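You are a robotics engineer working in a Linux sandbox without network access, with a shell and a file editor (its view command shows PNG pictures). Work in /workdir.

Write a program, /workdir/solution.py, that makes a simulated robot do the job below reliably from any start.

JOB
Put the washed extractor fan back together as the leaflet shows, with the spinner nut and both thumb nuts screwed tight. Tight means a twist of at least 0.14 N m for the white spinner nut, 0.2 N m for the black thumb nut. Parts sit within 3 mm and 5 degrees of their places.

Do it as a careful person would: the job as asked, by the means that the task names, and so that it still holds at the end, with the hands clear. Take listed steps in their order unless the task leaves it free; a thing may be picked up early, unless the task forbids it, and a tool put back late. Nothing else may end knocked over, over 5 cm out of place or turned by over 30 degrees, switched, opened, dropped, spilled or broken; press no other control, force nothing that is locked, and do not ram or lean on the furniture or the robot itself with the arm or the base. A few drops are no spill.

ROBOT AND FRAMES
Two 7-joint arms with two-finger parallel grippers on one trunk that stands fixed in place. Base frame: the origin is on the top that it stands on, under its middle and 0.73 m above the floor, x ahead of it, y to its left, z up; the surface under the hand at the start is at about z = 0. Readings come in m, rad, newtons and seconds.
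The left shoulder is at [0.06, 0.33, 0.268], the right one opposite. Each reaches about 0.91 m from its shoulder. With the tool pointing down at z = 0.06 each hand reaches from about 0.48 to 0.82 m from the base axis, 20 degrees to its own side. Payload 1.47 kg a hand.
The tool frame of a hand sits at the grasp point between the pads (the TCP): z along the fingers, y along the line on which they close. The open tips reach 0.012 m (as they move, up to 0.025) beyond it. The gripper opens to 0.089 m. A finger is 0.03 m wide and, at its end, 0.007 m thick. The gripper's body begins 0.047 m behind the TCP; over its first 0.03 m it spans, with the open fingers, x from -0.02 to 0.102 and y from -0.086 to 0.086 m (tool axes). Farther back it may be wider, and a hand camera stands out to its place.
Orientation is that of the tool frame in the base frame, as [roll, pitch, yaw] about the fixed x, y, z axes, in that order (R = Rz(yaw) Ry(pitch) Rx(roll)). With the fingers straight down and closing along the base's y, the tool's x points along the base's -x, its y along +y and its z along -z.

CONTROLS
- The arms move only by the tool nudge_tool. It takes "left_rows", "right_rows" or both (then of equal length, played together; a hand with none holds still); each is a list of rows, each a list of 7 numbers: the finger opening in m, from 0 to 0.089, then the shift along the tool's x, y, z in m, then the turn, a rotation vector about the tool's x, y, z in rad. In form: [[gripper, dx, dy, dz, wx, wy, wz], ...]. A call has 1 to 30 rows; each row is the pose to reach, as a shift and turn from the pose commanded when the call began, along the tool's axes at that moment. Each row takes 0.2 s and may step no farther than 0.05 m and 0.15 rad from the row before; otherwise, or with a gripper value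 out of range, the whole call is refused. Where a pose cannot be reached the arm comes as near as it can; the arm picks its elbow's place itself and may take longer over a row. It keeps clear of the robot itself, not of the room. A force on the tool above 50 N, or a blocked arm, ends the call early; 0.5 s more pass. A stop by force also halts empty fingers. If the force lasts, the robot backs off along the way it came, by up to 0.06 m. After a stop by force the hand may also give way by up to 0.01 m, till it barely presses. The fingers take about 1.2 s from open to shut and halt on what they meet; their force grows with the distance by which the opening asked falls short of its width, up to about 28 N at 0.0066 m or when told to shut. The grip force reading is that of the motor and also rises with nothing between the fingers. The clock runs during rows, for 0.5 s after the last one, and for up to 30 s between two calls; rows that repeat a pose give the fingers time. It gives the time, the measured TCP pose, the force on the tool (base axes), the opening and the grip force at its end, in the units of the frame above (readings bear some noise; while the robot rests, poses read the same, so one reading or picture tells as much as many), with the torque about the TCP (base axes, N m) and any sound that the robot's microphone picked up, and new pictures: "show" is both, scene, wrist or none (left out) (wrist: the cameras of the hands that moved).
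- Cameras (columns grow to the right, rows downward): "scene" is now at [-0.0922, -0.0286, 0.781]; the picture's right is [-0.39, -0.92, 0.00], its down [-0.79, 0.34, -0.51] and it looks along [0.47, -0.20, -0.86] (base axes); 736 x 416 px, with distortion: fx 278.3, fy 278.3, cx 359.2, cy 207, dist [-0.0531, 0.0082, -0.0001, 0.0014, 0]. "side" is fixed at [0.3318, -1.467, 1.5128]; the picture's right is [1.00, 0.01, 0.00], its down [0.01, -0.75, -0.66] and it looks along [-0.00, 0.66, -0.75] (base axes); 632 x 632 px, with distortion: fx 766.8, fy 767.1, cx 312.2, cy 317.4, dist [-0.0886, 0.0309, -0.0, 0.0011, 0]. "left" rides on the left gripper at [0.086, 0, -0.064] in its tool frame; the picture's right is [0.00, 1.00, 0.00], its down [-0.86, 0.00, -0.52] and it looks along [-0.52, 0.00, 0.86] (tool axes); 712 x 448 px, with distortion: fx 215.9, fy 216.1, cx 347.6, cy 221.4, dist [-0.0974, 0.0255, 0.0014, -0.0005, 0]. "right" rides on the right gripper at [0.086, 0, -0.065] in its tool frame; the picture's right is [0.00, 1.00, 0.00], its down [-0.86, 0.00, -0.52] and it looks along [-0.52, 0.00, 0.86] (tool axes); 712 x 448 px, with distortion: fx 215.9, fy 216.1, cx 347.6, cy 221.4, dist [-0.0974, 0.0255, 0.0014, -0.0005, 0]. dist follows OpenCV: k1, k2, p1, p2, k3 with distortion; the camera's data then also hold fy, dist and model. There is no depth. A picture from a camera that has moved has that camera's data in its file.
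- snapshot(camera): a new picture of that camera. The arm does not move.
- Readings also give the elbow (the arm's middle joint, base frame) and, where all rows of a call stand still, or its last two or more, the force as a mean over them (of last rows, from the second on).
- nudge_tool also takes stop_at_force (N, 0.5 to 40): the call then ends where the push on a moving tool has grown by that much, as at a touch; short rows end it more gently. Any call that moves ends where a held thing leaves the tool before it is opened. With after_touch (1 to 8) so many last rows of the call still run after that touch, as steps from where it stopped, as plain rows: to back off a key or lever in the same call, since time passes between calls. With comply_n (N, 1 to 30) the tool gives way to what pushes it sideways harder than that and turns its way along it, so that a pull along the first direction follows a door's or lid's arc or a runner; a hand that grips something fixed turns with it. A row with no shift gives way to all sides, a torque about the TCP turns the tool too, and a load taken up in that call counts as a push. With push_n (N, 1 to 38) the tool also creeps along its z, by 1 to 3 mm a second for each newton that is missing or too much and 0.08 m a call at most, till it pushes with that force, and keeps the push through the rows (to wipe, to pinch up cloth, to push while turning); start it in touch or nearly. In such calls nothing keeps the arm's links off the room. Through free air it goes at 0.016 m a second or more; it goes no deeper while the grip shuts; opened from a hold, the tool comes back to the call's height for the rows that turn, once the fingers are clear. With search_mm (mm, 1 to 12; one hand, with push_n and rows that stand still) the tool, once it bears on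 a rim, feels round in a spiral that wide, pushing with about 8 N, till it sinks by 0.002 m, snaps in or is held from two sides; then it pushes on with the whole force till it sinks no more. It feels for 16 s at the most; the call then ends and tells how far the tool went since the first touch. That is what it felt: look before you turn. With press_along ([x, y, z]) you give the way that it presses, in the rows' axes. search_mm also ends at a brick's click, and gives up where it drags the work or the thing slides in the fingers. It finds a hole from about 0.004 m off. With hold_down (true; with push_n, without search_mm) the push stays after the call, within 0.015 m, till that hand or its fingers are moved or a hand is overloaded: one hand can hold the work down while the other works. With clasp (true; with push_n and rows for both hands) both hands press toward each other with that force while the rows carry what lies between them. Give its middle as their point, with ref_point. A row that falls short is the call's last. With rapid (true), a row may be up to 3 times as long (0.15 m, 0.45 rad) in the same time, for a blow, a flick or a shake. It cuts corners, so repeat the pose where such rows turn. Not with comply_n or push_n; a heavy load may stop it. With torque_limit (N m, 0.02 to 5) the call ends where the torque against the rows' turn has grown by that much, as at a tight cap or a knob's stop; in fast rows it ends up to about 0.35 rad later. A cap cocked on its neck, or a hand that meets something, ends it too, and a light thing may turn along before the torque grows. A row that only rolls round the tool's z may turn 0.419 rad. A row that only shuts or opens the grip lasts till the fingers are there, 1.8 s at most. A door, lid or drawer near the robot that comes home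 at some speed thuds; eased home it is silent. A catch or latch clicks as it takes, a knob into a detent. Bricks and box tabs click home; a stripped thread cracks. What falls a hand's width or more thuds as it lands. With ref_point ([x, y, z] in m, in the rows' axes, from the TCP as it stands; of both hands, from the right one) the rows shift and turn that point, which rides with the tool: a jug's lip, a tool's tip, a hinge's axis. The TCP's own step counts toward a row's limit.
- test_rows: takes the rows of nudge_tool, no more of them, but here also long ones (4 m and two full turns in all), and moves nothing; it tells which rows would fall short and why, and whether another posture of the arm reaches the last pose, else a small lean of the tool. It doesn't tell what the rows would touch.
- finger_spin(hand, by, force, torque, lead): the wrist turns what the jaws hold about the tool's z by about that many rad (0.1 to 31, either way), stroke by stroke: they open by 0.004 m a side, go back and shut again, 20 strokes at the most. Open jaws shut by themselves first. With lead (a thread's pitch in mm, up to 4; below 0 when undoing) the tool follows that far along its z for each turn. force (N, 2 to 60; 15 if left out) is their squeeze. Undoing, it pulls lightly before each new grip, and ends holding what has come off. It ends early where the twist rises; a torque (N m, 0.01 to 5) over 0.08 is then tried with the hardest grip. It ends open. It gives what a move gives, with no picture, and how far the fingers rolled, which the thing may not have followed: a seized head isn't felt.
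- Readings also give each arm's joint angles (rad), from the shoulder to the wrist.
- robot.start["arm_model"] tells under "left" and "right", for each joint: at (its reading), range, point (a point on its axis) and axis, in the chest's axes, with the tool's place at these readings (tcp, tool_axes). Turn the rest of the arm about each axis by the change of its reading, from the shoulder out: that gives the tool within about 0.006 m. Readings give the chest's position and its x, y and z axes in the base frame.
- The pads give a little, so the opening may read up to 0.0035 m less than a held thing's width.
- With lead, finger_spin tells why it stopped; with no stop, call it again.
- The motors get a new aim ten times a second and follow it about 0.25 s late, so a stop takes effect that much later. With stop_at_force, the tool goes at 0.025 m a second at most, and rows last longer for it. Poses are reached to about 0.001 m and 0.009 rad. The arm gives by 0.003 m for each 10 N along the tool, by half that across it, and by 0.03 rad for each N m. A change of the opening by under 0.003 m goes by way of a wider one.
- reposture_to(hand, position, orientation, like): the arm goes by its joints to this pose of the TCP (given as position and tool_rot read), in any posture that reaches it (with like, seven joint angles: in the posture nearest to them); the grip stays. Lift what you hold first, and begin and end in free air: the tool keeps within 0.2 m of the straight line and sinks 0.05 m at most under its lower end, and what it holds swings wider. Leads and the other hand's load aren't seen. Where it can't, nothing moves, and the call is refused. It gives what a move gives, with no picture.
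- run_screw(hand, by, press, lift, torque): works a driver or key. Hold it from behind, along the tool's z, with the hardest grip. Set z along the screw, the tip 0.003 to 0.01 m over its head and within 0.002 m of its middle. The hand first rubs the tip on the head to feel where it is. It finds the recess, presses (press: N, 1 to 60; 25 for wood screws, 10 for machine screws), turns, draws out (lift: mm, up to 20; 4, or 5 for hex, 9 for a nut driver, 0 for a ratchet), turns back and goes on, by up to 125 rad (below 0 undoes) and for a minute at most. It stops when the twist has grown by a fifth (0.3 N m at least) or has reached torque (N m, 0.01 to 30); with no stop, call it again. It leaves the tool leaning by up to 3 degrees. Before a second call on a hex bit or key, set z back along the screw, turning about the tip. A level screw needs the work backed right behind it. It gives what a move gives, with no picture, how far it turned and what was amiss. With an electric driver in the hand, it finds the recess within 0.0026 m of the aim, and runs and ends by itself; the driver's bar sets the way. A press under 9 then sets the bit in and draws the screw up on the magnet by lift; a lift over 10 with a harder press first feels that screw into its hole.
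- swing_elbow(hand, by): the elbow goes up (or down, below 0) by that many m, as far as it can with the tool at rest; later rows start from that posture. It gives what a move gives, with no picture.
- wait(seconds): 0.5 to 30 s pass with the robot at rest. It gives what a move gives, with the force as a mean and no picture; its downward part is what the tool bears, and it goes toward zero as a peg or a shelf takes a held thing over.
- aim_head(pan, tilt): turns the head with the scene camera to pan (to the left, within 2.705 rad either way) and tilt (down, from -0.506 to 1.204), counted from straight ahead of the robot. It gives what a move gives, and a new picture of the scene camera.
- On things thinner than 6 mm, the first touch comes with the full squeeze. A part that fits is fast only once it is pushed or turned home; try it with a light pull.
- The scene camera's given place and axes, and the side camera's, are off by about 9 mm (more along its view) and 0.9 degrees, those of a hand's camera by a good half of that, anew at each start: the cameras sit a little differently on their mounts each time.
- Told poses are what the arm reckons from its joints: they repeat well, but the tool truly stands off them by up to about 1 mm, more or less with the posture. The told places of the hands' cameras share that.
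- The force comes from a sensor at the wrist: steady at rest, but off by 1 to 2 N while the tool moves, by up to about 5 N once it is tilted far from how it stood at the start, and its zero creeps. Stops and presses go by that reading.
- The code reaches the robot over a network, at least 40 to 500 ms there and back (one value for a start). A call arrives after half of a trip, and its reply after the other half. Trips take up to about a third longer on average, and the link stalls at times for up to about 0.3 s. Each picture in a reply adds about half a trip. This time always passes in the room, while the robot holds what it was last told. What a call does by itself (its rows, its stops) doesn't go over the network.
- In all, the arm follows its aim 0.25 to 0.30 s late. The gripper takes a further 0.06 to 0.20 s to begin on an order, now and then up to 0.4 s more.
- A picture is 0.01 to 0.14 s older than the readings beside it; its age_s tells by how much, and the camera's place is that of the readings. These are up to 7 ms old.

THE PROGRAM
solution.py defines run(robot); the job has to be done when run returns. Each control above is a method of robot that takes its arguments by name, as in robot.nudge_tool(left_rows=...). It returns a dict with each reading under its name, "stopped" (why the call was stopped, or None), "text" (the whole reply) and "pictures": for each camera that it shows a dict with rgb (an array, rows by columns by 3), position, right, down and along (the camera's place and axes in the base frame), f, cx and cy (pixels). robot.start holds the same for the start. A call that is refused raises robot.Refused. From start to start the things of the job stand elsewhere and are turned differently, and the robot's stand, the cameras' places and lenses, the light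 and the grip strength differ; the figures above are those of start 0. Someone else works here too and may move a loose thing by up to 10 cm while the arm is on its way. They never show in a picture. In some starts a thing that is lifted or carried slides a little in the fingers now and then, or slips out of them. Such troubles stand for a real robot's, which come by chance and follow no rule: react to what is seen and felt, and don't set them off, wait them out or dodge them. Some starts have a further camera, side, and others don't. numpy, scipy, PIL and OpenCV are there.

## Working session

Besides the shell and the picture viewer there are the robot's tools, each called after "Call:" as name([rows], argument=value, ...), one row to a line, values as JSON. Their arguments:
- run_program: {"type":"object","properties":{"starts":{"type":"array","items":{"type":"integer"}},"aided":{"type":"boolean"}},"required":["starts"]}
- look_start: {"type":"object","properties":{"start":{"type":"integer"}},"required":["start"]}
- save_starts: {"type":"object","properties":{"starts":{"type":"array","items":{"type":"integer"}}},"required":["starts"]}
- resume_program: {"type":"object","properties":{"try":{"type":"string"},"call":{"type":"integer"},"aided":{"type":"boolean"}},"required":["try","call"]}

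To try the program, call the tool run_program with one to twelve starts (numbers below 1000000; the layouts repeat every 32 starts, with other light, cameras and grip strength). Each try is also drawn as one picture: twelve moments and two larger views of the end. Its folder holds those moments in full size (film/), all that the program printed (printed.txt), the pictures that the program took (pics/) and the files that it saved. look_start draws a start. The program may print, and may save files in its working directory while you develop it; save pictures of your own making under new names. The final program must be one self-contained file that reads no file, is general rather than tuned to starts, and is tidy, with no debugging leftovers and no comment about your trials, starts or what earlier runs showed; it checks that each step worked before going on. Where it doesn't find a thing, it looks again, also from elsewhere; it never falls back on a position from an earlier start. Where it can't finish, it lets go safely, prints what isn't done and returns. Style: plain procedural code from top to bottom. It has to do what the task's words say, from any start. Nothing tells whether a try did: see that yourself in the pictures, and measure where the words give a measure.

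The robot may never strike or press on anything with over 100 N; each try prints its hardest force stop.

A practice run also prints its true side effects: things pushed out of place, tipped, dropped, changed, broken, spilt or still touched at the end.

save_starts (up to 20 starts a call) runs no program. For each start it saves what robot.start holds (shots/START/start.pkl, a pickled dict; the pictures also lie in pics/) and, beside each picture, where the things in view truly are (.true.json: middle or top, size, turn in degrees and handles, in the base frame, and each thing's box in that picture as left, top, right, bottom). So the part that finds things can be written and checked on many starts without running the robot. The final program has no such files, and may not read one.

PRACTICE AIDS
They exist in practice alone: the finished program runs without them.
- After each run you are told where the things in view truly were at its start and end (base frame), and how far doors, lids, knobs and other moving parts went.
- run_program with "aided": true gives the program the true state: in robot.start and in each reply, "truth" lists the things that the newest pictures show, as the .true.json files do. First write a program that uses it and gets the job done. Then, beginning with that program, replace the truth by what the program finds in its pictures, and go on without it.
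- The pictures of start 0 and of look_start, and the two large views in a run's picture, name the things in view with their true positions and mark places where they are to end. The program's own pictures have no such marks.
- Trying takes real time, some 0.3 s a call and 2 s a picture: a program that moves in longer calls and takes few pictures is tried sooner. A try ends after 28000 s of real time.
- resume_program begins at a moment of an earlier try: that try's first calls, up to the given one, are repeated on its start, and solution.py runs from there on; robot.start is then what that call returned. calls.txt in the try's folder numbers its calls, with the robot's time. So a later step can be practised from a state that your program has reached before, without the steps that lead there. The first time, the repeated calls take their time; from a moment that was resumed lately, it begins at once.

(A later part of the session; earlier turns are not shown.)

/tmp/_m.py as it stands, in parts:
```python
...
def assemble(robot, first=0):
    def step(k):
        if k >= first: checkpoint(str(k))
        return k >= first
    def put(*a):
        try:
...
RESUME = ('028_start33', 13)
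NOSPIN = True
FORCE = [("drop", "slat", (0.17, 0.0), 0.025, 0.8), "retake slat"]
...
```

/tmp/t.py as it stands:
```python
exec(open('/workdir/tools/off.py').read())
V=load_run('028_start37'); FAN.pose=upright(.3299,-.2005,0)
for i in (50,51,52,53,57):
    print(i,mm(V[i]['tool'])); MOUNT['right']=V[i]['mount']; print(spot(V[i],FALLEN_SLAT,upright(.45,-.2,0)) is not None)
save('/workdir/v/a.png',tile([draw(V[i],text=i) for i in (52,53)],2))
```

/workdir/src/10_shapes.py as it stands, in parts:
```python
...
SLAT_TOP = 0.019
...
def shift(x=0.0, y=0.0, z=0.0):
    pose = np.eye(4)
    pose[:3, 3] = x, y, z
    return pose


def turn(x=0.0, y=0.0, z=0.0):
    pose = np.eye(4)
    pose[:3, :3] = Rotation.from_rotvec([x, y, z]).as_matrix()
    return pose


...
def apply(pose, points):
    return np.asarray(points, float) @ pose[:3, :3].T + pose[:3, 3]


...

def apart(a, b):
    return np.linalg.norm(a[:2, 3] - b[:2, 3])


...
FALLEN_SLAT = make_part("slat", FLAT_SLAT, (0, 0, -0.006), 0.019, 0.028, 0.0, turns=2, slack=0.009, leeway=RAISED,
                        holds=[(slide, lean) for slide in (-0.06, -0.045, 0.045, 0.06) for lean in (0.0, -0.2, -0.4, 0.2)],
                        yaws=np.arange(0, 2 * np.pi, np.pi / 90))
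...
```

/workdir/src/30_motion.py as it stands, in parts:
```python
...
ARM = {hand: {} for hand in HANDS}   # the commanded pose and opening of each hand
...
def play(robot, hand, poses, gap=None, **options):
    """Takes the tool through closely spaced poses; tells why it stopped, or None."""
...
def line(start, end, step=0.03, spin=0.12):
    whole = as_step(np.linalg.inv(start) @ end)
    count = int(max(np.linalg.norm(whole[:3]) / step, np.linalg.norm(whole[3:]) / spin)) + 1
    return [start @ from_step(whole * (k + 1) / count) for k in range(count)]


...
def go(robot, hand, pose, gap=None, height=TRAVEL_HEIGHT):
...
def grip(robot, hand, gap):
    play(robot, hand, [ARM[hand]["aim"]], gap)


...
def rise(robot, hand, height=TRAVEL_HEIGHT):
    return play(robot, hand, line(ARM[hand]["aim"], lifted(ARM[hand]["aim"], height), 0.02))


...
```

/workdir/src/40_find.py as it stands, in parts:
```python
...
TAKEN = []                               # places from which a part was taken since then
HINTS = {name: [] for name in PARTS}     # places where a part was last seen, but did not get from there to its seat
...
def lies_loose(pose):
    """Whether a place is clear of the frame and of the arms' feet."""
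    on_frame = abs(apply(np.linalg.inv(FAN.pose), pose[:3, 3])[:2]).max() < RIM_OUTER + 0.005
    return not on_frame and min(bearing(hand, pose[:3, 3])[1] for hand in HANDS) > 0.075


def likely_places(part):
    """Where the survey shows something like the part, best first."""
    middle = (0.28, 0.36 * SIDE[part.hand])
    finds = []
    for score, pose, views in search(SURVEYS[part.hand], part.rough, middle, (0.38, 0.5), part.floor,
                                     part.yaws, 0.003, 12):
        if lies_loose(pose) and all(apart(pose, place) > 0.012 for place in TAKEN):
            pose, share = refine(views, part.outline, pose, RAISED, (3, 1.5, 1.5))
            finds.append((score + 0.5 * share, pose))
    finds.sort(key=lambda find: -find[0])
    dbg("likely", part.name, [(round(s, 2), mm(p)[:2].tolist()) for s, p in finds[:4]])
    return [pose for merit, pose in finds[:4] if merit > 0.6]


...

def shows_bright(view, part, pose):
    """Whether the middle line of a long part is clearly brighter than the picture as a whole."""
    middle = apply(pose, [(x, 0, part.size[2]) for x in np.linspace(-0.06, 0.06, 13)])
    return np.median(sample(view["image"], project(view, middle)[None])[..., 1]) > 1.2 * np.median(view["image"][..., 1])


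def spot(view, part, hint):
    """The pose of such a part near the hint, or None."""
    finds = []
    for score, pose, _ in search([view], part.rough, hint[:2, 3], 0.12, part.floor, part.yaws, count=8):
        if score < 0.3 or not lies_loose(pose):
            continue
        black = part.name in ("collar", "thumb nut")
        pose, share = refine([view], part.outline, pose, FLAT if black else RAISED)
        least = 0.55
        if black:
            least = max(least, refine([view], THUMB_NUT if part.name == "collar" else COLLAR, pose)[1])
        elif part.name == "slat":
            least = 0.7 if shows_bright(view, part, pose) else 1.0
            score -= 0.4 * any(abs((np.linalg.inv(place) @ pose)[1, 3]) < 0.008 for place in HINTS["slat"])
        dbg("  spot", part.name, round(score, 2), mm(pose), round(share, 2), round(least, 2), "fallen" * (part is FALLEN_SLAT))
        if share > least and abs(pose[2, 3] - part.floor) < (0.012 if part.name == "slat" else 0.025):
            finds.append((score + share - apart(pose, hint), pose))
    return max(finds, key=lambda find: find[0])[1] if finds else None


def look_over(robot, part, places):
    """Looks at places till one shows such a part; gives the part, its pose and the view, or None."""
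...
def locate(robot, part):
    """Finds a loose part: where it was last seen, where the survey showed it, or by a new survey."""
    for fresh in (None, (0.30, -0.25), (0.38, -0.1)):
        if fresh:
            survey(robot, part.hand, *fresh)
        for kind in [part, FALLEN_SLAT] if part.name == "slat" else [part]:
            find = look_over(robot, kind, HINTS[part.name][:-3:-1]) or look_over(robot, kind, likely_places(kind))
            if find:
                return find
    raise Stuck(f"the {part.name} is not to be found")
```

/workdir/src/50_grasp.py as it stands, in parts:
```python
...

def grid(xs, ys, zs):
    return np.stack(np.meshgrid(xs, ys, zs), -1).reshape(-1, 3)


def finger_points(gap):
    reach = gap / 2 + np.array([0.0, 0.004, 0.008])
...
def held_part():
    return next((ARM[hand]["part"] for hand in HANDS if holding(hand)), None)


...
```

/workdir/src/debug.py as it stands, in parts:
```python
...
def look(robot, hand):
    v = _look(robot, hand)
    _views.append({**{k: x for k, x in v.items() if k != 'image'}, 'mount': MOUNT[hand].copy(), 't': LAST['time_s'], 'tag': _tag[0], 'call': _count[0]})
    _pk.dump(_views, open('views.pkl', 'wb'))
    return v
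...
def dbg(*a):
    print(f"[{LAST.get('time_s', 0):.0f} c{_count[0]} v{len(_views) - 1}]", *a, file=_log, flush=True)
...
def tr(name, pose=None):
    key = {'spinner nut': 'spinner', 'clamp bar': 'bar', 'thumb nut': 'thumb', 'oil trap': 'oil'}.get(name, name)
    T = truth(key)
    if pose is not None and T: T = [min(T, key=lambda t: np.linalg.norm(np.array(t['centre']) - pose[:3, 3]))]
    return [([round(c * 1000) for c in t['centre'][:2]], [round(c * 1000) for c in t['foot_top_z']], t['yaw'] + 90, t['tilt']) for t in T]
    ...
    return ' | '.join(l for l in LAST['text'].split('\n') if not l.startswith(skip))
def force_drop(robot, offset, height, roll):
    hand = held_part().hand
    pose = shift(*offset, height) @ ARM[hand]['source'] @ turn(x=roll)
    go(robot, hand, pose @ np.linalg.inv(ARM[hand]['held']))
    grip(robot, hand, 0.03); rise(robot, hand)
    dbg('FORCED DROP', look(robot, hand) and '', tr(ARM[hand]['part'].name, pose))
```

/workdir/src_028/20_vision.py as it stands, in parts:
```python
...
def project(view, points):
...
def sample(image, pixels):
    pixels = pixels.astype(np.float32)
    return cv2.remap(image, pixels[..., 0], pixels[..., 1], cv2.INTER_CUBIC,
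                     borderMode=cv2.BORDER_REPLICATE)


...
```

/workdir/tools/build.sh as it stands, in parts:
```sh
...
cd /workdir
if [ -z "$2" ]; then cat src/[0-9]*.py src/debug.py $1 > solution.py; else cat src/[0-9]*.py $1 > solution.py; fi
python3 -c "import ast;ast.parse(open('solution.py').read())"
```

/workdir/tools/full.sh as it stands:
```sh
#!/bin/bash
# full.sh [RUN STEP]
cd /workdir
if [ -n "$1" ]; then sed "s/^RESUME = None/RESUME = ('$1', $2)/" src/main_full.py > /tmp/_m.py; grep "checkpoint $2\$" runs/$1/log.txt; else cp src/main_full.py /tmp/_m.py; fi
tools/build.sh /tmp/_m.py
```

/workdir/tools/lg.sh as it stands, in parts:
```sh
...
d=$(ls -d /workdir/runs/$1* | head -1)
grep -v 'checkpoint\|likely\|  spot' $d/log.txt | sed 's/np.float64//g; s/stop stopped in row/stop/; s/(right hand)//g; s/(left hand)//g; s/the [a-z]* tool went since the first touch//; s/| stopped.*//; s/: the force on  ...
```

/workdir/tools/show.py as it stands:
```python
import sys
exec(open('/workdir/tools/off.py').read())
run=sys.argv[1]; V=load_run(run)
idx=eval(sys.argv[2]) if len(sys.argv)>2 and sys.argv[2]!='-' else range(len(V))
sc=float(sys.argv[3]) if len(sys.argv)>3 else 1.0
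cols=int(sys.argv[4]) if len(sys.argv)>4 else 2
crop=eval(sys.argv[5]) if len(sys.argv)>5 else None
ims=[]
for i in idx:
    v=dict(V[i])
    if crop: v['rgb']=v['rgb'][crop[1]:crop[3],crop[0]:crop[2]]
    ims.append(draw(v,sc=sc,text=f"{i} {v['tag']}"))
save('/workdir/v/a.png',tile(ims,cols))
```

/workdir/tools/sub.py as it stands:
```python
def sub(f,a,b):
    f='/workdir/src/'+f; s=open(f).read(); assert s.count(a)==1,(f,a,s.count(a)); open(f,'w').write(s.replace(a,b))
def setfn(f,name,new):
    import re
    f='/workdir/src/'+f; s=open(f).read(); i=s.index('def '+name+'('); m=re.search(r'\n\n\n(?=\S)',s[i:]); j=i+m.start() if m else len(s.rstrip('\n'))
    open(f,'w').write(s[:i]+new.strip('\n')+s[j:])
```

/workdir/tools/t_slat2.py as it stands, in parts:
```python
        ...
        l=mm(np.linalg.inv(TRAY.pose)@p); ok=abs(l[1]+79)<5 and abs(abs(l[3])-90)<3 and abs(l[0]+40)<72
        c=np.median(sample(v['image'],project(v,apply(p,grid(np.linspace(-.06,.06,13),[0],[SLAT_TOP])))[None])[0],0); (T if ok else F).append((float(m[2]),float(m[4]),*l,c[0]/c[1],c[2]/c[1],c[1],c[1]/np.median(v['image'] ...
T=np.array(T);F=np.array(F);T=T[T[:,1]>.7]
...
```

View /workdir/v/a.png

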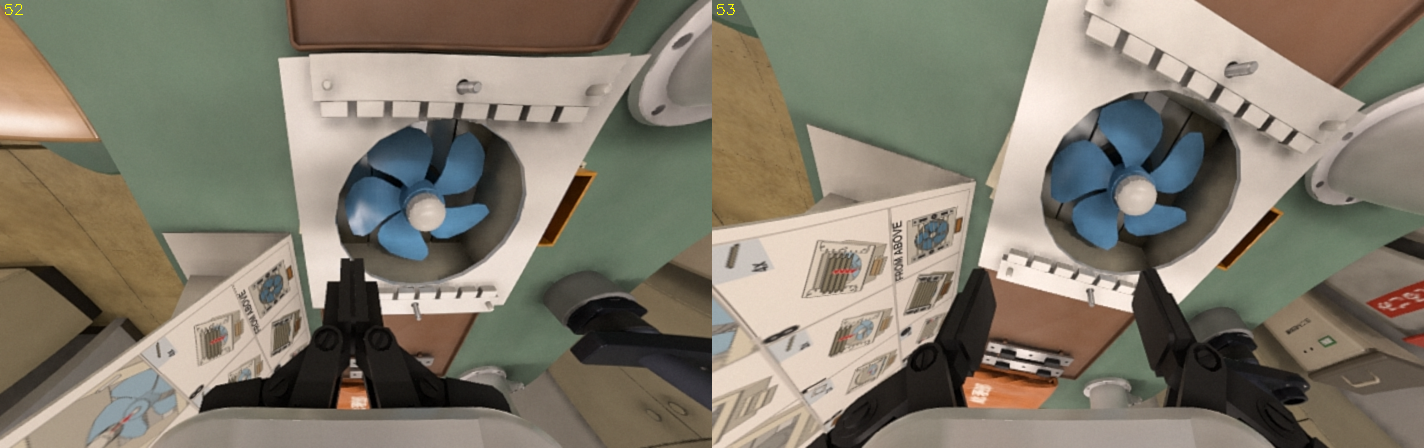

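```bash
cd /workdir && python3 - <<'E'
exec(open('tools/sub.py').read())
setfn('40_find.py','shows_bright','''
def shows_bright(view, part, pose):
    """Whether the middle line of a long part is clearly brighter than what lies round it."""
    points = grid(np.linspace(-0.06, 0.06, 13), np.linspace(-0.04, 0.04, 21), [part.size[2]])
    shades = sample(view["image"], project(view, apply(pose, points))[None])[0, :, 1].reshape(21, 13)
    return np.median(shades[10]) > 1.35 * np.percentile(shades, 35)
''')
sub('50_grasp.py','''def grid(xs, ys, zs):
    return np.stack(np.meshgrid(xs, ys, zs), -1).reshape(-1, 3)


''','')
sub('10_shapes.py','''def apart(''','''def grid(xs, ys, zs):
    return np.stack(np.meshgrid(xs, ys, zs), -1).reshape(-1, 3)


def apart(''')
s=open('tools/t_slat2.py').read()
s=s.replace("c[1]/np.median(v['image'][...,1])","(lambda sh: np.median(sh[10])/np.percentile(sh,35))(sample(v['image'],project(v,apply(p,grid(np.linspace(-.06,.06,13),np.linspace(-.04,.04,21),[SLAT_TOP])))[None])[0,:,1].reshape(21,13))")
open('tools/t_slat2.py','w').write(s)
E
python3 tools/t_slat2.py 028_start{3,19,32,33,37,38,39,40,46,55,58,63}; python3 /tmp/t.py | tail -6; tools/full.sh 028_start33 13
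```

```text
true pct [[   0.4     0.83 -109.1   -83.9    -5.6    89.7     0.94    0.83  159.88    1.97]
 [   0.52    0.93 -107.8   -83.08   -1.89   89.8     0.94    0.84  178.58    2.1 ]
 [   0.61    0.96 -106.7   -80.59   -0.7    89.9     0.95    0.85  189.14    2.21]
 [   0.74    1.    -39.8   -79.7     2.4    90.      1.05    0.9   216.04    2.65]
 [   0.76    1.     26.7   -79.11    4.18   90.1     1.1     0.95  249.04    3.25]
 [   0.76    1.     27.9   -75.8    33.8    90.2     1.13    0.97  254.96    3.82]]
72 [[   0.38    0.67  -63.4  -178.1   -10.9    -0.4     1.11    0.79   70.05    1.11]
 [   0.39    0.71  -63.12 -177.89  -10.62   -0.33    1.15    0.79   70.72    1.12]
 [   0.42    0.77  -57.74 -176.86   -9.74   -0.1     1.2     0.8    74.22    1.17]
 [   0.52    0.93    2.25  173.85   -0.7     0.1     1.24    0.85  103.73    1.41]
 [   0.6     0.98   66.5   180.04    7.88    0.2     1.35    0.87  111.36    1.7 ]
 [   0.61    1.     79.1   180.8     9.3   179.9     1.36    0.89  113.63    1.74]]
[[   0.52    0.88   -5.2  -176.5    -1.5     0.      1.11    0.89   89.47    1.4 ]]
  spot slat 0.53 [ 445.2 -200.8   -0.2 -100.1] 0.73 1.0 fallen
  spot slat 0.42 [ 447.6 -186.9   -0.1   79.9] 0.77 1.0 fallen
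  spot slat 0.41 [331.7 -71.5  -9.   89.4] 0.52 1.0 fallen
  spot slat 0.41 [ 341.6 -320.9    2.    -0.6] 0.35 0.7 fallen
  spot slat 0.4 [ 455.4 -141.9   -3.3   79.9] 0.67 1.0 fallen
False
[642 c271 v70] checkpoint 13
```

```bash
cd /workdir && python3 - <<'E'
exec(open('tools/sub.py').read())
setfn('40_find.py','shows_bright','''
def shows_bright(view, pose):
    """Whether the top of a standing slat is clearly brighter than the picture as a whole, as a tray's rim is not."""
    top = project(view, apply(pose, grid(np.linspace(-0.06, 0.06, 13), [0], [SLAT_TOP])))
    return np.median(sample(view["image"], top[None])[..., 1]) > 1.2 * np.median(view["image"][..., 1])
''')
sub('40_find.py',"least = 0.7 if shows_bright(view, part, pose) else 1.0","least = 0.62 if part is FALLEN_SLAT or shows_bright(view, pose) else 1.0")
E
tools/full.sh 028_start33 13
```

```text
[642 c271 v70] checkpoint 13
```

Call:
resume_program(try="028_start33", call=271, aided=true)

```text
start 33: the program ran to its end; ended at 980 s after 190 calls; force stops 0; side effects: none; picture: runs/029_start33/film.png
truly, at the start (base frame, m): extractor fan frame middle [0.357, 0.05, 0.057], turned -90.0 degrees; black shaft collar middle [0.191, -0.243, 0.006], turned -161.0 degrees; blue propeller middle [0.316, -0.165, 0.017], turned -90.0 degrees; orange oil trap middle [0.44, -0.394, 0.019], turned 16.0 degrees; white front panel middle [0.358, 0.304, 0.015], turned -90.0 degrees; cream louvre slat middle [0.252, -0.34, 0.014], turned -90.0 degrees; cream louvre slat middle [0.274, -0.34, 0.014], turned -90.0 degrees; cream louvre slat middle [0.296, -0.34, 0.014], turned -90.0 degrees; cream louvre slat middle [0.318, -0.34, 0.014], turned -90.0 degrees; cream louvre slat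 middle [0.34, -0.34, 0.014], turned -90.0 degrees; cream louvre slat middle [0.362, -0.34, 0.014], turned -90.0 degrees; cream louvre slat middle [0.384, -0.34, 0.014], turned -90.0 degrees; silver clamp bar middle [0.358, 0.509, 0.02], turned -90.0 degrees; silver clamp bar middle [0.358, 0.453, 0.02], turned -90.0 degrees; white spinner nut middle [0.182, -0.045, 0.01], turned 73.0 degrees; black thumb nut middle [0.563, -0.32, 0.008], turned -122.0 degrees
truly, at the end (base frame, m): extractor fan frame middle [0.357, 0.05, 0.057], turned -90.0 degrees; black shaft collar middle [0.379, 0.05, 0.034], turned -53.0 degrees; blue propeller middle [0.379, 0.053, 0.053], turned -8.0 degrees; orange oil trap middle [0.247, 0.05, 0.059], turned 90.0 degrees; white front panel middle [0.379, 0.05, 0.095], turned -90.0 degrees; cream louvre slat middle [0.358, 0.051, 0.099], turned -90.0 degrees; cream louvre slat middle [0.424, 0.051, 0.099], turned -90.0 degrees; cream louvre slat middle [0.402, 0.051, 0.099], turned -90.0 degrees; cream louvre slat middle [0.336, 0.052, 0.099], turned -90.0 degrees; cream louvre slat middle [0.445, 0.05, 0.099], turned -90.0 degrees; cream louvre slat middle [0.379, 0.051, 0.099], turned -90.0 degrees; cream louvre slat middle [0.314, 0.051, 0.099], turned -90.0 degrees; silver clamp bar middle [0.38, 0.148, 0.106], turned -90.0 degrees; silver clamp bar middle [0.379, -0.047, 0.106], turned -90.0 degrees; white spinner nut middle [0.379, 0.05, 0.077], turned -150.0 degrees; black thumb nut middle [0.379, 0.148, 0.116], turned 153.0 degrees
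a finger came down on something beside the slat; trying again
```

```bash
cd /workdir && grep -v checkpoint runs/029_start33/log.txt | sed 's/np.float64//g; s/  */ /g; s/\[ /[/g' | awk '/INSTALL clamp/{exit} 1' | grep -v "spot.* 0\.[0-5][0-9]* 0.62\|spot.* 1.0 *$" | cut -c1-260; python3 tools/show.py 029_start33 "[2,3,4,5,6,7,8,9,10,11,12,13]" 0.6 4
```

```text
[642 c271 v-1] tray [357.9 -261.6 0. -0.1] 0.96
[642 c271 v-1] INSTALL slat 0 None
[642 c271 v-1] likely slat [((1.18), [383.6, -340.7]), ((1.06), [339.6, -352.5]), ((1.06), [361.7, -359.2]), ((1.03), [273.9, -359.1])]
[654 c273 v-1] repostured [0.075, -0.511, 0.016, 2.452, 0.005, 1.197, 1.691]
[655 c275 v0] tray [354.6 -260.8 0. -0.5] 0.93
[655 c275 v0] spot slat 0.75 [380.1 -340.5 2.6 89.6] 1.0 0.62 
[655 c275 v0] spot slat 0.63 [380. -360.7 7. 89.6] 0.85 0.62 
[655 c275 v0] spot slat 0.6 [380.2 -326.7 7.6 89.6] 0.91 0.62 
[655 c275 v0] spot slat 0.54 [379.9 -376.7 7.6 89.5] 0.78 0.62 
[655 c275 v0] spot slat 0.53 [380.4 -306.7 6.1 89.6] 0.74 0.62 
[655 c276 v0] choice 0.09 [380.1 -340.5 2.6 -90.4] [0. 0. -27.5 0. 0. 0. ] 0 of 34
[657 c278 v1] hover [379.9 -340.5 3.3 -90.4] 1.0 truth [([381, -340], [4, 23], 0.0, 0)]
[664 c283 v1] shut [379.9 -340.6 31. -90.3] F[0.7 0.4 0.2] M[-0.05 0.07 -0.01] gap 4.0 grip 23.1 stop None
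[664 c284 v1] load 0.4
[673 c289 v2] FORCED DROP [([542, -337], [0, 19], 2.0, 0)]
[673 c289 v2] INSTALL slat 1 None
[675 c291 v3] tray [354.1 -260.8 0. -0.4] 0.8
[675 c291 v3] likely slat [((1.06), [339.6, -352.5]), ((1.06), [361.7, -359.2]), ((1.03), [273.9, -359.1]), ((1.03), [295.9, -359.5])]
[683 c293 v4] tray [354.1 -261. 0. -0.4] 0.94
[685 c295 v5] tray [354.4 -261.1 0. -0.5] 0.92
[687 c297 v6] tray [354. -261.3 0. -0.5] 0.84
[689 c299 v7] tray [354.1 -261. 0. -0.4] 0.86
[690 c301 v8] tray [354.7 -260.9 0. -0.5] 0.9
[690 c301 v8] spot slat 0.39 [371. -424.1 36.9 179.6] 0.6 0.62 fallen
[690 c301 v8] spot slat 0.35 [328.9 -423.7 37.3 179.5] 0.65 0.62 fallen
[690 c301 v8] likely slat [((0.79), [404.3, -426.8]), ((0.76), [236.3, -346.4]), ((0.75), [235.1, -313.0]), ((0.75), [234.9, -284.6])]
[722 c303 v9] tray [354.6 -260. 0. -0.5] 0.95
[727 c305 v10] tray [354.2 -260.9 0. -0.4] 0.92
[727 c305 v10] spot slat 0.36 [342.8 -426.1 31.7 179.6] 0.62 0.62 fallen
[727 c305 v10] spot slat 0.34 [324.9 -425.2 37.4 179.5] 0.65 0.62 fallen
[730 c307 v11] tray [354. -259. 0. -0.5] 0.97
[733 c309 v12] tray [353.9 -260. 0. -0.5] 0.93
[757 c327 v21] tray [354.8 -260.7 0. -0.5] 0.86
[757 c327 v21] likely slat [((0.98), [541.3, -337.7]), ((0.83), [538.3, -349.0]), ((0.77), [542.1, -368.5])]
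[766 c329 v22] tray [353.9 -260.5 0. -0.5] 0.82
[766 c329 v22] spot slat 0.68 [541.9 -337.8 -2.2 92.4] 1.0 0.62 
[766 c329 v22] spot slat 0.6 [541.3 -323.5 4.6 92.4] 0.91 0.62 
[766 c329 v22] spot slat 0.57 [542.6 -355.7 3.2 92.3] 0.85 0.62 
[766 c329 v22] spot slat 0.51 [543.2 -371.7 3.5 92.3] 0.82 0.62 
[766 c329 v22] spot slat 0.49 [540.6 -307.7 3.5 92.4] 0.76 0.62 
[766 c329 v22] spot slat 0.45 [539.9 -291.7 3.2 92.4] 0.67 0.62 
[766 c329 v22] spot slat 0.44 [543.9 -387.7 3.6 92.3] 0.77 0.62 
[766 c330 v22] choice 0.09 [541.9 -337.8 -2.2 -87.6] [0. 0. -27.5 0. 0. 0. ] 0 of 34
[769 c332 v23] hover [541.3 -337.7 -0.5 -87.7] 0.59 truth [([542, -337], [0, 19], 2.0, 0)]
[774 c336 v23] TROUBLE a finger came down on something beside the slat [542.6 -337.7 39.7 -87.6] F[-0.6 0.7 2.3] M[-0.05 0.08 0.03] gap 7.2 grip 0.1 stop stopped in row 3 (right hand): the force on the tool changed
[774 c336 v23] INSTALL slat 2 None
[777 c338 v24] tray [353.7 -260.6 0. -0.5] 0.91
[777 c338 v24] spot slat 0.3 [540.3 -337.9 -1.2 92.2] 1.0 0.62 
[777 c338 v24] spot slat 0.2 [539.6 -323.7 4.3 92.2] 0.91 0.62 
[777 c338 v24] spot slat 0.19 [540.9 -355.7 3.4 92.2] 0.85 0.62 
[777 c338 v24] spot slat 0.1 [541.5 -371.8 2.6 92.2] 0.82 0.62 
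[777 c338 v24] spot slat 0.08 [539. -307.7 3.3 92.3] 0.76 0.62 
[777 c338 v24] spot slat 0.05 [542.1 -387.7 4.6 92.2] 0.77 0.62 
[777 c338 v24] spot slat 0.03 [538.4 -291.7 3.2 92.3] 0.61 0.62 
[777 c339 v24] choice 0.69 [540.3 -337.9 -1.2 -87.8] [0. 0. -27.5 0. 0. 0. ] 0 of 34
[779 c341 v25] hover [539.9 -337.8 -0.6 -87.8] 0.98 truth [([541, -337], [0, 19], 2.0, 0)]
[786 c346 v25] shut [539.9 -337.5 28.6 -87.7] F[0.8 0.5 0.2] M[-0.08 0.13 0.02] gap 4.0 grip 23.1 stop None
[787 c347 v25] load 0.7
[789 c348 v25] INSTALL slat 3 right
[792 c350 v26] in hand [0.2 -1.5 0. -0. -0. 0.1] 0.91 step 0.126 nominal [313.4 49.8 117.2 -90.4] truth [([313, 50], [117, 137], 0.0, 0)]
[792 c350 v26] track [379.5 50. 0. -0.2] 0.65 301 truth [([358, 50], [0, 114], 0.0, 0)]
[796 c353 v26] lowered 7.4 [315. 50.8 125. -90.4] F[0.6 0.3 0.2] M[-0.04 0.13 0.02] gap 4.0 grip 23.1 stop stopped in row 4 (right hand): the force on the tool changed
[797 c354 v26] pushed 0.1 [314.5 50.9 117.7 -90.3] F[-0.2 0.7 0.4] M[-0.08 0.14 0.09] gap 4.0 grip 23.3 stop None
[800 c357 v27] track [379.6 50.1 0. -0.1] 0.72 297 truth [([358, 50], [0, 114], 0.0, 0)]
[800 c357 v27] check [((-0.2), (0.7)), ((-0.2), (0.7)), ((8.6), (0.15))] truth [([315, 51], [89, 108], 0.0, 0)]
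[808 c363 v27] shut [313.2 49.6 120.7 -90. ] F[0.4 0.5 0.3] M[-0.08 0.09 0.02] gap 4.0 grip 23.0 stop None
[809 c364 v27] load 0.4
[810 c365 v27] INSTALL slat 4 right
[811 c367 v28] in hand [0. -1.4 0. -0. 0. 0. ] 0.94 step 0.134 nominal [313.9 50.5 115.1 -90. ] truth [([314, 52], [111, 130], 0.0, 0)]
[811 c367 v28] track [378.9 49.9 0. -0.2] 0.65 301 truth [([358, 50], [0, 114], 0.0, 0)]
[813 c369 v28] lowered 11.9 [314.5 49.3 128.5 -90.6] F[0.3 0.9 0. ] M[-0.13 0.06 0.02] gap 4.0 grip 22.3 stop stopped in row 3 (right hand): the force on the tool changed
[815 c370 v28] pushed 4.1 [314.1 49.5 120.7 -90.4] F[0.8 0.4 0.3] M[-0.05 0.14 0.02] gap 4.0 grip 22.7 stop None
[817 c371 v28] pushed 4.0 [314.2 49.7 120.6 -90.4] F[0. -0.1 2.8] M[-0.08 0.12 0.06] gap 4.0 grip 23.2 stop None
[820 c374 v29] track [379.4 50.3 0. -0.4] 0.67 297 truth [([358, 50], [0, 114], 0.0, 0)]
[820 c374 v29] check [((0.0), (0.7)), ((0.1), (0.72)), ((10.7), (0.11))] truth [([314, 52], [89, 108], 0.0, 0)]
```

View /workdir/v/a.png

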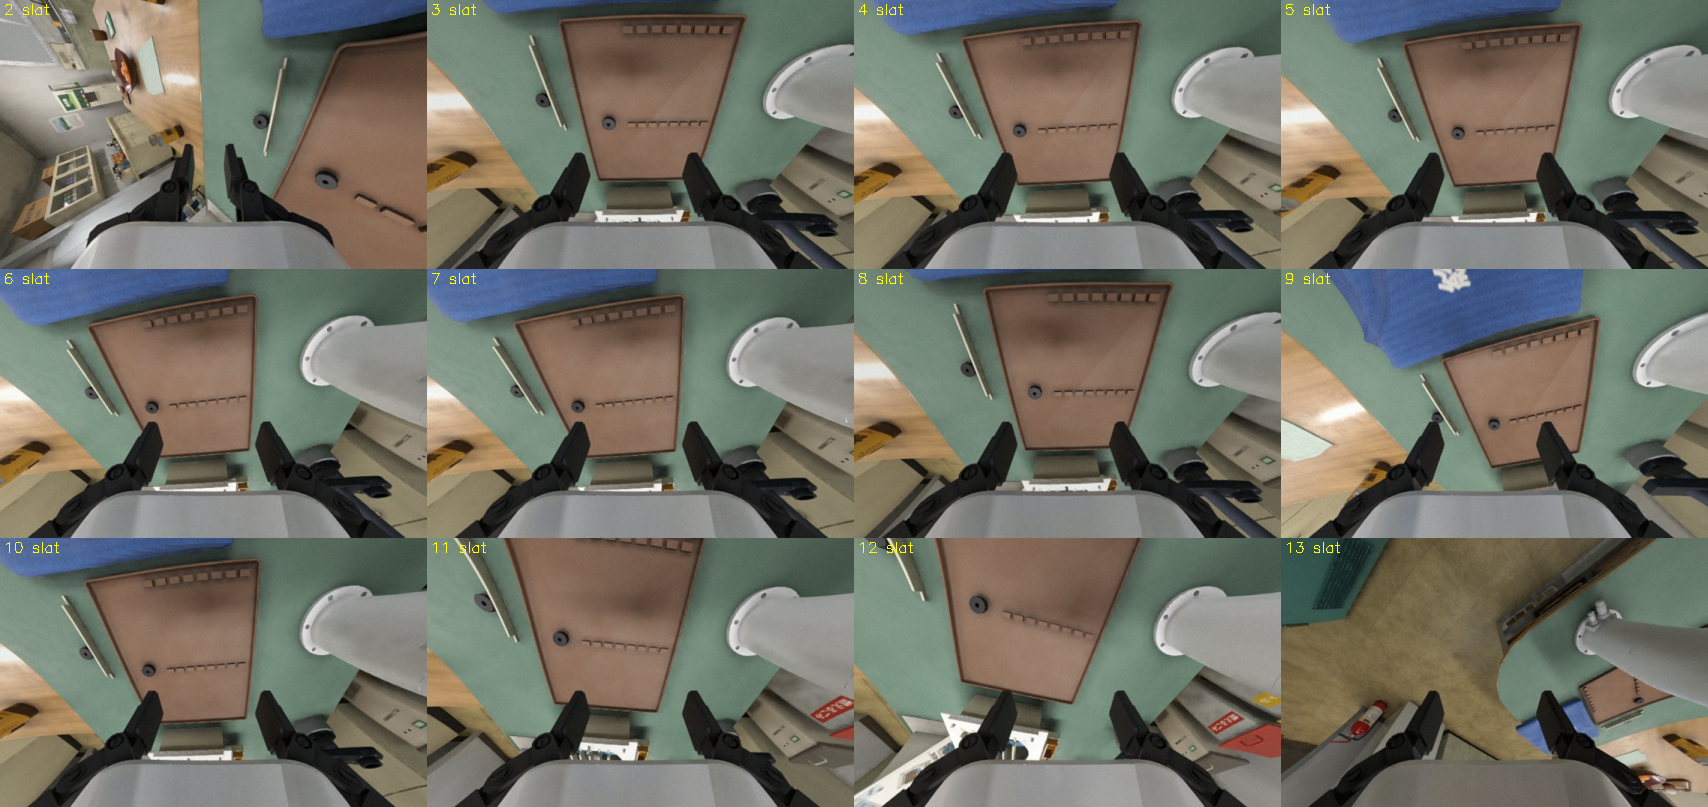

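```bash
cd /workdir && python3 - <<'E'
exec(open('tools/sub.py').read())
f='40_find.py'
sub(f,'''        if lies_loose(pose) and all(apart(pose, place) > 0.012 for place in TAKEN):''','''        gone = [(abs((np.linalg.inv(pose) @ place)[:2, 3]) < np.maximum(part.size[:2], 0.012)).all() for place in TAKEN]
        if lies_loose(pose) and not any(gone):''')
sub(f,'''            find = look_over(robot, kind, HINTS[part.name][:-3:-1]) or look_over(robot, kind, likely_places(kind))
''','''            find = look_over(robot, kind, HINTS[part.name][:-3:-1])
            if not find and (fresh or kind is part):
                find = look_over(robot, kind, likely_places(kind))
''')
sub('main_full.py','''        return k >= first
''','''        return first <= k <= UNTIL
''')
sub('main_full.py','''NOSPIN = True''','''UNTIL = 99
NOSPIN = True''')
E
sed -i 's/^FORCE = .*/FORCE = []/' src/main_full.py
cat > tools/full.sh <<'E'
#!/bin/bash
# full.sh [RUN STEP [UNTIL [FORCE]]]
cd /workdir
if [ -n "$1" ]; then sed "s/^RESUME = None/RESUME = ('$1', $2)/; s/^UNTIL = 99/UNTIL = ${3:-99}/; s/^FORCE = \[\]/FORCE = [$4]/" src/main_full.py > /tmp/_m.py; grep "checkpoint $2\$" runs/$1/log.txt; else cp src/main_full.py /tmp/_m.py; fi
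tools/build.sh /tmp/_m.py
E
cat > tools/lg.sh <<'E'
#!/bin/bash
d=/workdir/runs/$1
grep -v 'checkpoint\|likely\|  spot\|  tray\|INSTALL.* 1 \(right\|left\)$' $d/log.txt | sed 's/np.float64//g; s/stop stopped in row/stop/; s/(right hand)//g; s/(left hand)//g; s/the [a-z]* tool went since the first touch//; s/| stopped.*//; s/: the force on the tool chang.*/force/; s/ stop None//g; s/ grip [0-9.]*//g; s/ M\[[^]]*\]//g; s/  */ /g; s/\[ /[/g; s/ \]/]/g; s/, /,/g' | cut -c1-${2:-220}; cat $d/printed.txt
E
tools/full.sh 028_start33 13 13 '("drop","slat",(0.012,0.01),0.03,1.3)'
```

```text
[642 c271 v70] checkpoint 13
```

Call:
resume_program(try="028_start33", call=271, aided=true)

```text
start 33: the program ran to its end; ended at 705 s after 33 calls; force stops 0; side effects: none; picture: runs/030_start33/film.png
truly, at the start (base frame, m): extractor fan frame middle [0.357, 0.05, 0.057], turned -90.0 degrees; black shaft collar middle [0.191, -0.243, 0.006], turned -161.0 degrees; blue propeller middle [0.316, -0.165, 0.017], turned -90.0 degrees; orange oil trap middle [0.44, -0.394, 0.019], turned 16.0 degrees; white front panel middle [0.358, 0.304, 0.015], turned -90.0 degrees; cream louvre slat middle [0.252, -0.34, 0.014], turned -90.0 degrees; cream louvre slat middle [0.274, -0.34, 0.014], turned -90.0 degrees; cream louvre slat middle [0.296, -0.34, 0.014], turned -90.0 degrees; cream louvre slat middle [0.318, -0.34, 0.014], turned -90.0 degrees; cream louvre slat middle [0.34, -0.34, 0.014], turned -90.0 degrees; cream louvre slat middle [0.362, -0.34, 0.014], turned -90.0 degrees; cream louvre slat middle [0.384, -0.34, 0.014], turned -90.0 degrees; silver clamp bar middle [0.358, 0.509, 0.02], turned -90.0 degrees; silver clamp bar middle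 [0.358, 0.453, 0.02], turned -90.0 degrees; white spinner nut middle [0.182, -0.045, 0.01], turned 73.0 degrees; black thumb nut middle [0.563, -0.32, 0.008], turned -122.0 degrees
truly, at the end (base frame, m): extractor fan frame middle [0.358, 0.05, 0.057], turned -90.0 degrees; blue propeller middle [0.379, 0.053, 0.053], turned -8.0 degrees; orange oil trap middle [0.247, 0.05, 0.059], turned 90.0 degrees; white front panel middle [0.38, 0.05, 0.095], turned -90.0 degrees; cream louvre slat middle [0.359, 0.051, 0.099], turned -90.0 degrees; cream louvre slat middle [0.424, 0.051, 0.099], turned -90.0 degrees; cream louvre slat middle [0.403, 0.051, 0.099], turned -90.0 degrees; cream louvre slat middle [0.337, 0.052, 0.099], turned -90.0 degrees; cream louvre slat middle [0.446, 0.05, 0.099], turned -90.0 degrees; cream louvre slat middle [0.38, 0.051, 0.099], turned -90.0 degrees; cream louvre slat middle [0.314, 0.051, 0.099], turned -90.0 degrees; silver clamp bar middle [0.358, 0.509, 0.02], turned -90.0 degrees; silver clamp bar middle [0.358, 0.453, 0.02], turned -90.0 degrees; white spinner nut middle [0.379, 0.05, 0.077], turned -150.0 degrees; black thumb nut middle [0.563, -0.32, 0.008], turned -122.0 degrees; black thumb nut middle [0.438, -0.266, 0.012], turned -57.0 degrees
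the right hand was stopped on its way (out of reach); trying again
```

```bash
cd /workdir && python3 - <<'E'
s=open('src/debug.py').read()
s=s[:s.index('def force_drop')]+'''def force_drop(robot, offset, height, push, yaw=0.0):
    hand = held_part().hand
    pose = shift(*offset, height) @ ARM[hand]['source'] @ turn(z=yaw)
    go(robot, hand, pose @ np.linalg.inv(ARM[hand]['held']))
    grip(robot, hand, 0.06); play(robot, hand, [shift(z=0.011) @ ARM[hand]['aim']])
    play(robot, hand, line(ARM[hand]['aim'], ARM[hand]['aim'] @ shift(y=push), 0.04)); rise(robot, hand)
    dbg('FORCED DROP', look(robot, hand) and '', tr(ARM[hand]['part'].name, pose))
'''
open('src/debug.py','w').write(s)
E
tools/full.sh 028_start33 13 13 '("drop","slat",(-0.033,0.0),0.009,0.042)'
```

```text
[642 c271 v70] checkpoint 13
```

Call:
resume_program(try="028_start33", call=271, aided=true)

```text
start 33: the program ran to its end; ended at 705 s after 41 calls; force stops 0; side effects: none; picture: runs/031_start33/film.png
truly, at the start (base frame, m): extractor fan frame middle [0.357, 0.05, 0.057], turned -90.0 degrees; black shaft collar middle [0.191, -0.243, 0.006], turned -161.0 degrees; blue propeller middle [0.316, -0.165, 0.017], turned -90.0 degrees; orange oil trap middle [0.44, -0.394, 0.019], turned 16.0 degrees; white front panel middle [0.358, 0.304, 0.015], turned -90.0 degrees; cream louvre slat middle [0.252, -0.34, 0.014], turned -90.0 degrees; cream louvre slat middle [0.274, -0.34, 0.014], turned -90.0 degrees; cream louvre slat middle [0.296, -0.34, 0.014], turned -90.0 degrees; cream louvre slat middle [0.318, -0.34, 0.014], turned -90.0 degrees; cream louvre slat middle [0.34, -0.34, 0.014], turned -90.0 degrees; cream louvre slat middle [0.362,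 -0.34, 0.014], turned -90.0 degrees; cream louvre slat middle [0.384, -0.34, 0.014], turned -90.0 degrees; silver clamp bar middle [0.358, 0.509, 0.02], turned -90.0 degrees; silver clamp bar middle [0.358, 0.453, 0.02], turned -90.0 degrees; white spinner nut middle [0.182, -0.045, 0.01], turned 73.0 degrees; black thumb nut middle [0.563, -0.32, 0.008], turned -122.0 degrees
truly, at the end (base frame, m): extractor fan frame middle [0.358, 0.05, 0.057], turned -90.0 degrees; blue propeller middle [0.379, 0.053, 0.053], turned -8.0 degrees; orange oil trap middle [0.247, 0.05, 0.059], turned 90.0 degrees; white front panel middle [0.38, 0.05, 0.095], turned -90.0 degrees; cream louvre slat middle [0.359, 0.051, 0.099], turned -90.0 degrees; cream louvre slat middle [0.425, 0.051, 0.099], turned -90.0 degrees; cream louvre slat middle [0.403, 0.051, 0.099], turned -90.0 degrees; cream louvre slat middle [0.337, 0.052, 0.099], turned -90.0 degrees; cream louvre slat middle [0.446, 0.05, 0.099], turned -90.0 degrees; cream louvre slat middle [0.38, 0.051, 0.099], turned -90.0 degrees; cream louvre slat middle [0.315, 0.051, 0.099], turned -90.0 degrees; silver clamp bar middle [0.358, 0.509, 0.02], turned -90.0 degrees; silver clamp bar middle [0.358, 0.453, 0.02], turned -90.0 degrees; white spinner nut middle [0.379, 0.05, 0.077], turned -150.0 degrees; black thumb nut middle [0.563, -0.32, 0.008], turned -122.0 degrees; black thumb nut middle [0.438, -0.266, 0.012], turned -57.0 degrees
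```

```bash
cd /workdir && tools/lg.sh 031_start33 250; python3 tools/show.py 031_start33 - 0.8 3
```

```text
[642 c271 v-1] INSTALL slat 0 None
[654 c273 v-1] repostured [0.072,-0.508,0.017,2.45,0.01,1.201,1.688]
[655 c276 v0] choice 0.09 [380.3 -340.8 2.3 -90.4] [0. 0. -27.5 0. 0. 0.] 0 of 34
[658 c278 v1] hover [380.2 -340.6 3.5 -90.5] 0.98 truth [([381,-340],[4,23],0.0,0)]
[664 c283 v1] shut [381.1 -341.1 31.8 -90.8] F[0.2 0.6 0.4] gap 4.0
[665 c284 v1] load 0.4
[674 c291 v2] FORCED DROP [([348,-340],[11,30],0.0,0)]
[674 c291 v2] INSTALL slat 1 None
[677 c294 v3] choice 0.09 [346.8 -340.7 9.3 -90.5] [0. 0. -27.5 0. 0. 0.] 0 of 34
[680 c296 v4] hover [347.1 -340.4 11. -90.5] 0.94 truth [([348,-340],[11,30],0.0,0)]
[686 c301 v4] shut [347.2 -340.3 37.6 -90.6] F[0.6 0.6 0.2] gap 4.0
[687 c302 v4] load 0.2
[689 c303 v4] INSTALL slat 2 right
[692 c305 v5] in hand [1.2 -1.4 0. 0. 0. -0.] 1.0 step 0.126 nominal [312.9 50. 116.6 -90.1] truth [([313,50],[116,136],0.0,0)]
[692 c305 v5] track [379.4 49.8 0. -0.3] 0.63 301 truth [([358,50],[0,114],0.0,0)]
[695 c307 v5] lowered 0.0 [314.7 51.9 115.6 -90.1] F[0.5 1. 1.2] gap 4.0 stop 4 force
[698 c310 v6] track [379.4 49.7 0. -0.1] 0.72 297 truth [([358,50],[0,114],0.0,0)]
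[698 c310 v6] check [((-0.2),(0.7)),((-0.2),(0.7)),((10.8),(0.19))] truth [([315,51],[89,108],0.0,0)]
```

View /workdir/v/a.png

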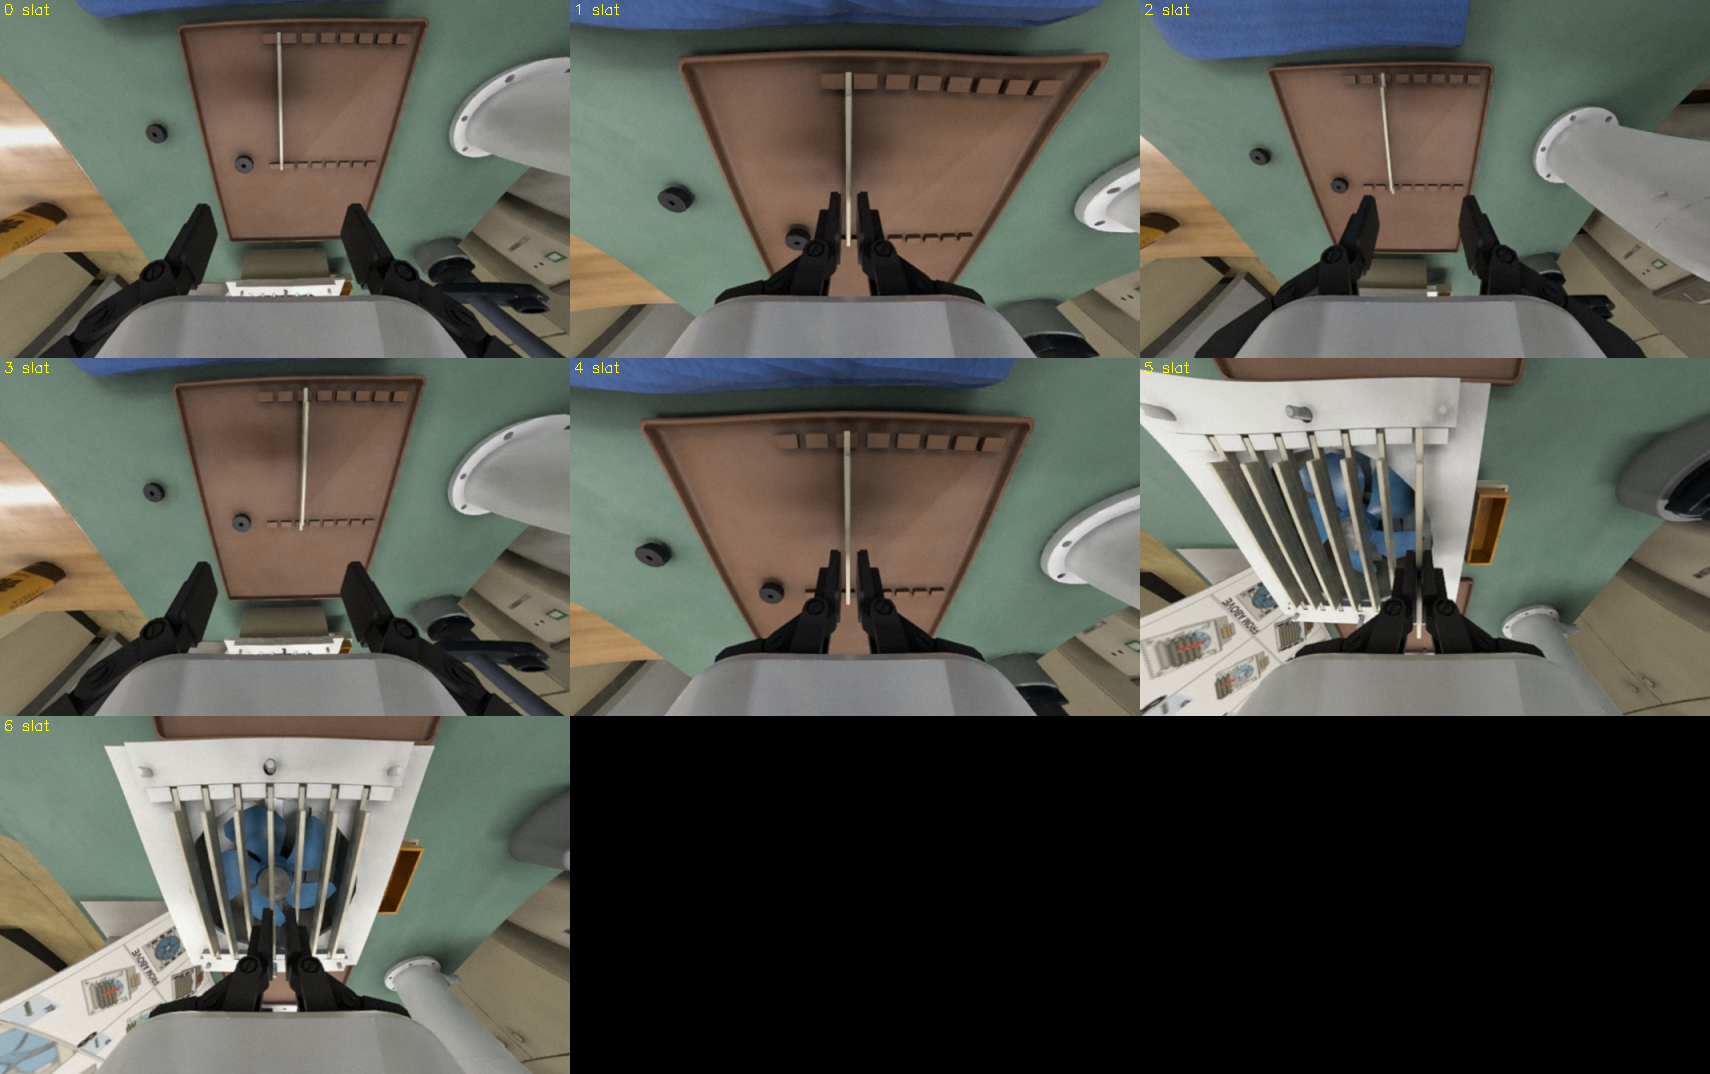

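```bash
cd /workdir && sed -i 's/grip(robot, hand, 0.06); play(robot, hand, \[shift(z=0.011)/grip(robot, hand, 0.05); play(robot, hand, [shift(z=0.006)/' src/debug.py && tools/full.sh 028_start33 13 13 '("drop","slat",(-0.033,0.0),0.009,0.04)'
```

```text
[642 c271 v70] checkpoint 13
```

Call:
resume_program(try="028_start33", call=271, aided=true)

```text
start 33: the program ran to its end; ended at 804 s after 77 calls; force stops 0; side effects: none; picture: runs/032_start33/film.png
truly, at the start (base frame, m): extractor fan frame middle [0.357, 0.05, 0.057], turned -90.0 degrees; black shaft collar middle [0.191, -0.243, 0.006], turned -161.0 degrees; blue propeller middle [0.316, -0.165, 0.017], turned -90.0 degrees; orange oil trap middle [0.44, -0.394, 0.019], turned 16.0 degrees; white front panel middle [0.358, 0.304, 0.015], turned -90.0 degrees; cream louvre slat middle [0.252, -0.34, 0.014], turned -90.0 degrees; cream louvre slat middle [0.274, -0.34, 0.014], turned -90.0 degrees; cream louvre slat middle [0.296, -0.34, 0.014], turned -90.0 degrees; cream louvre slat middle [0.318, -0.34, 0.014], turned -90.0 degrees; cream louvre slat middle [0.34, -0.34, 0.014], turned -90.0 degrees; cream louvre slat middle [0.362, -0.34, 0.014], turned -90.0 degrees; cream louvre slat middle [0.384, -0.34, 0.014], turned -90.0 degrees; silver clamp bar middle [0.358, 0.509, 0.02], turned -90.0 degrees; silver clamp bar middle [0.358, 0.453, 0.02], turned -90.0 degrees; white spinner nut middle [0.182, -0.045, 0.01], turned 73.0 degrees; black thumb nut middle [0.563, -0.32, 0.008], turned -122.0 degrees
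truly, at the end (base frame, m): extractor fan frame middle [0.358, 0.05, 0.057], turned -90.0 degrees; blue propeller middle [0.379, 0.053, 0.053], turned -8.0 degrees; orange oil trap middle [0.247, 0.05, 0.059], turned 90.0 degrees; white front panel middle [0.38, 0.05, 0.095], turned -90.0 degrees; cream louvre slat middle [0.358, 0.051, 0.099], turned -90.0 degrees; cream louvre slat middle [0.424, 0.051, 0.099], turned -90.0 degrees; cream louvre slat middle [0.402, 0.051, 0.099], turned -90.0 degrees; cream louvre slat middle [0.336, 0.052, 0.099], turned -90.0 degrees; cream louvre slat middle [0.446, 0.05, 0.099], turned -90.0 degrees; cream louvre slat middle [0.38, 0.051, 0.099], turned -90.0 degrees; cream louvre slat middle [0.314, 0.051, 0.099], turned 90.0 degrees; silver clamp bar middle [0.358, 0.509, 0.02], turned -90.0 degrees; silver clamp bar middle [0.358, 0.453, 0.02], turned -90.0 degrees; white spinner nut middle [0.379, 0.05, 0.077], turned -150.0 degrees; black thumb nut middle [0.563, -0.32, 0.008], turned -122.0 degrees; black thumb nut middle [0.437, -0.266, 0.012], turned -58.0 degrees
```

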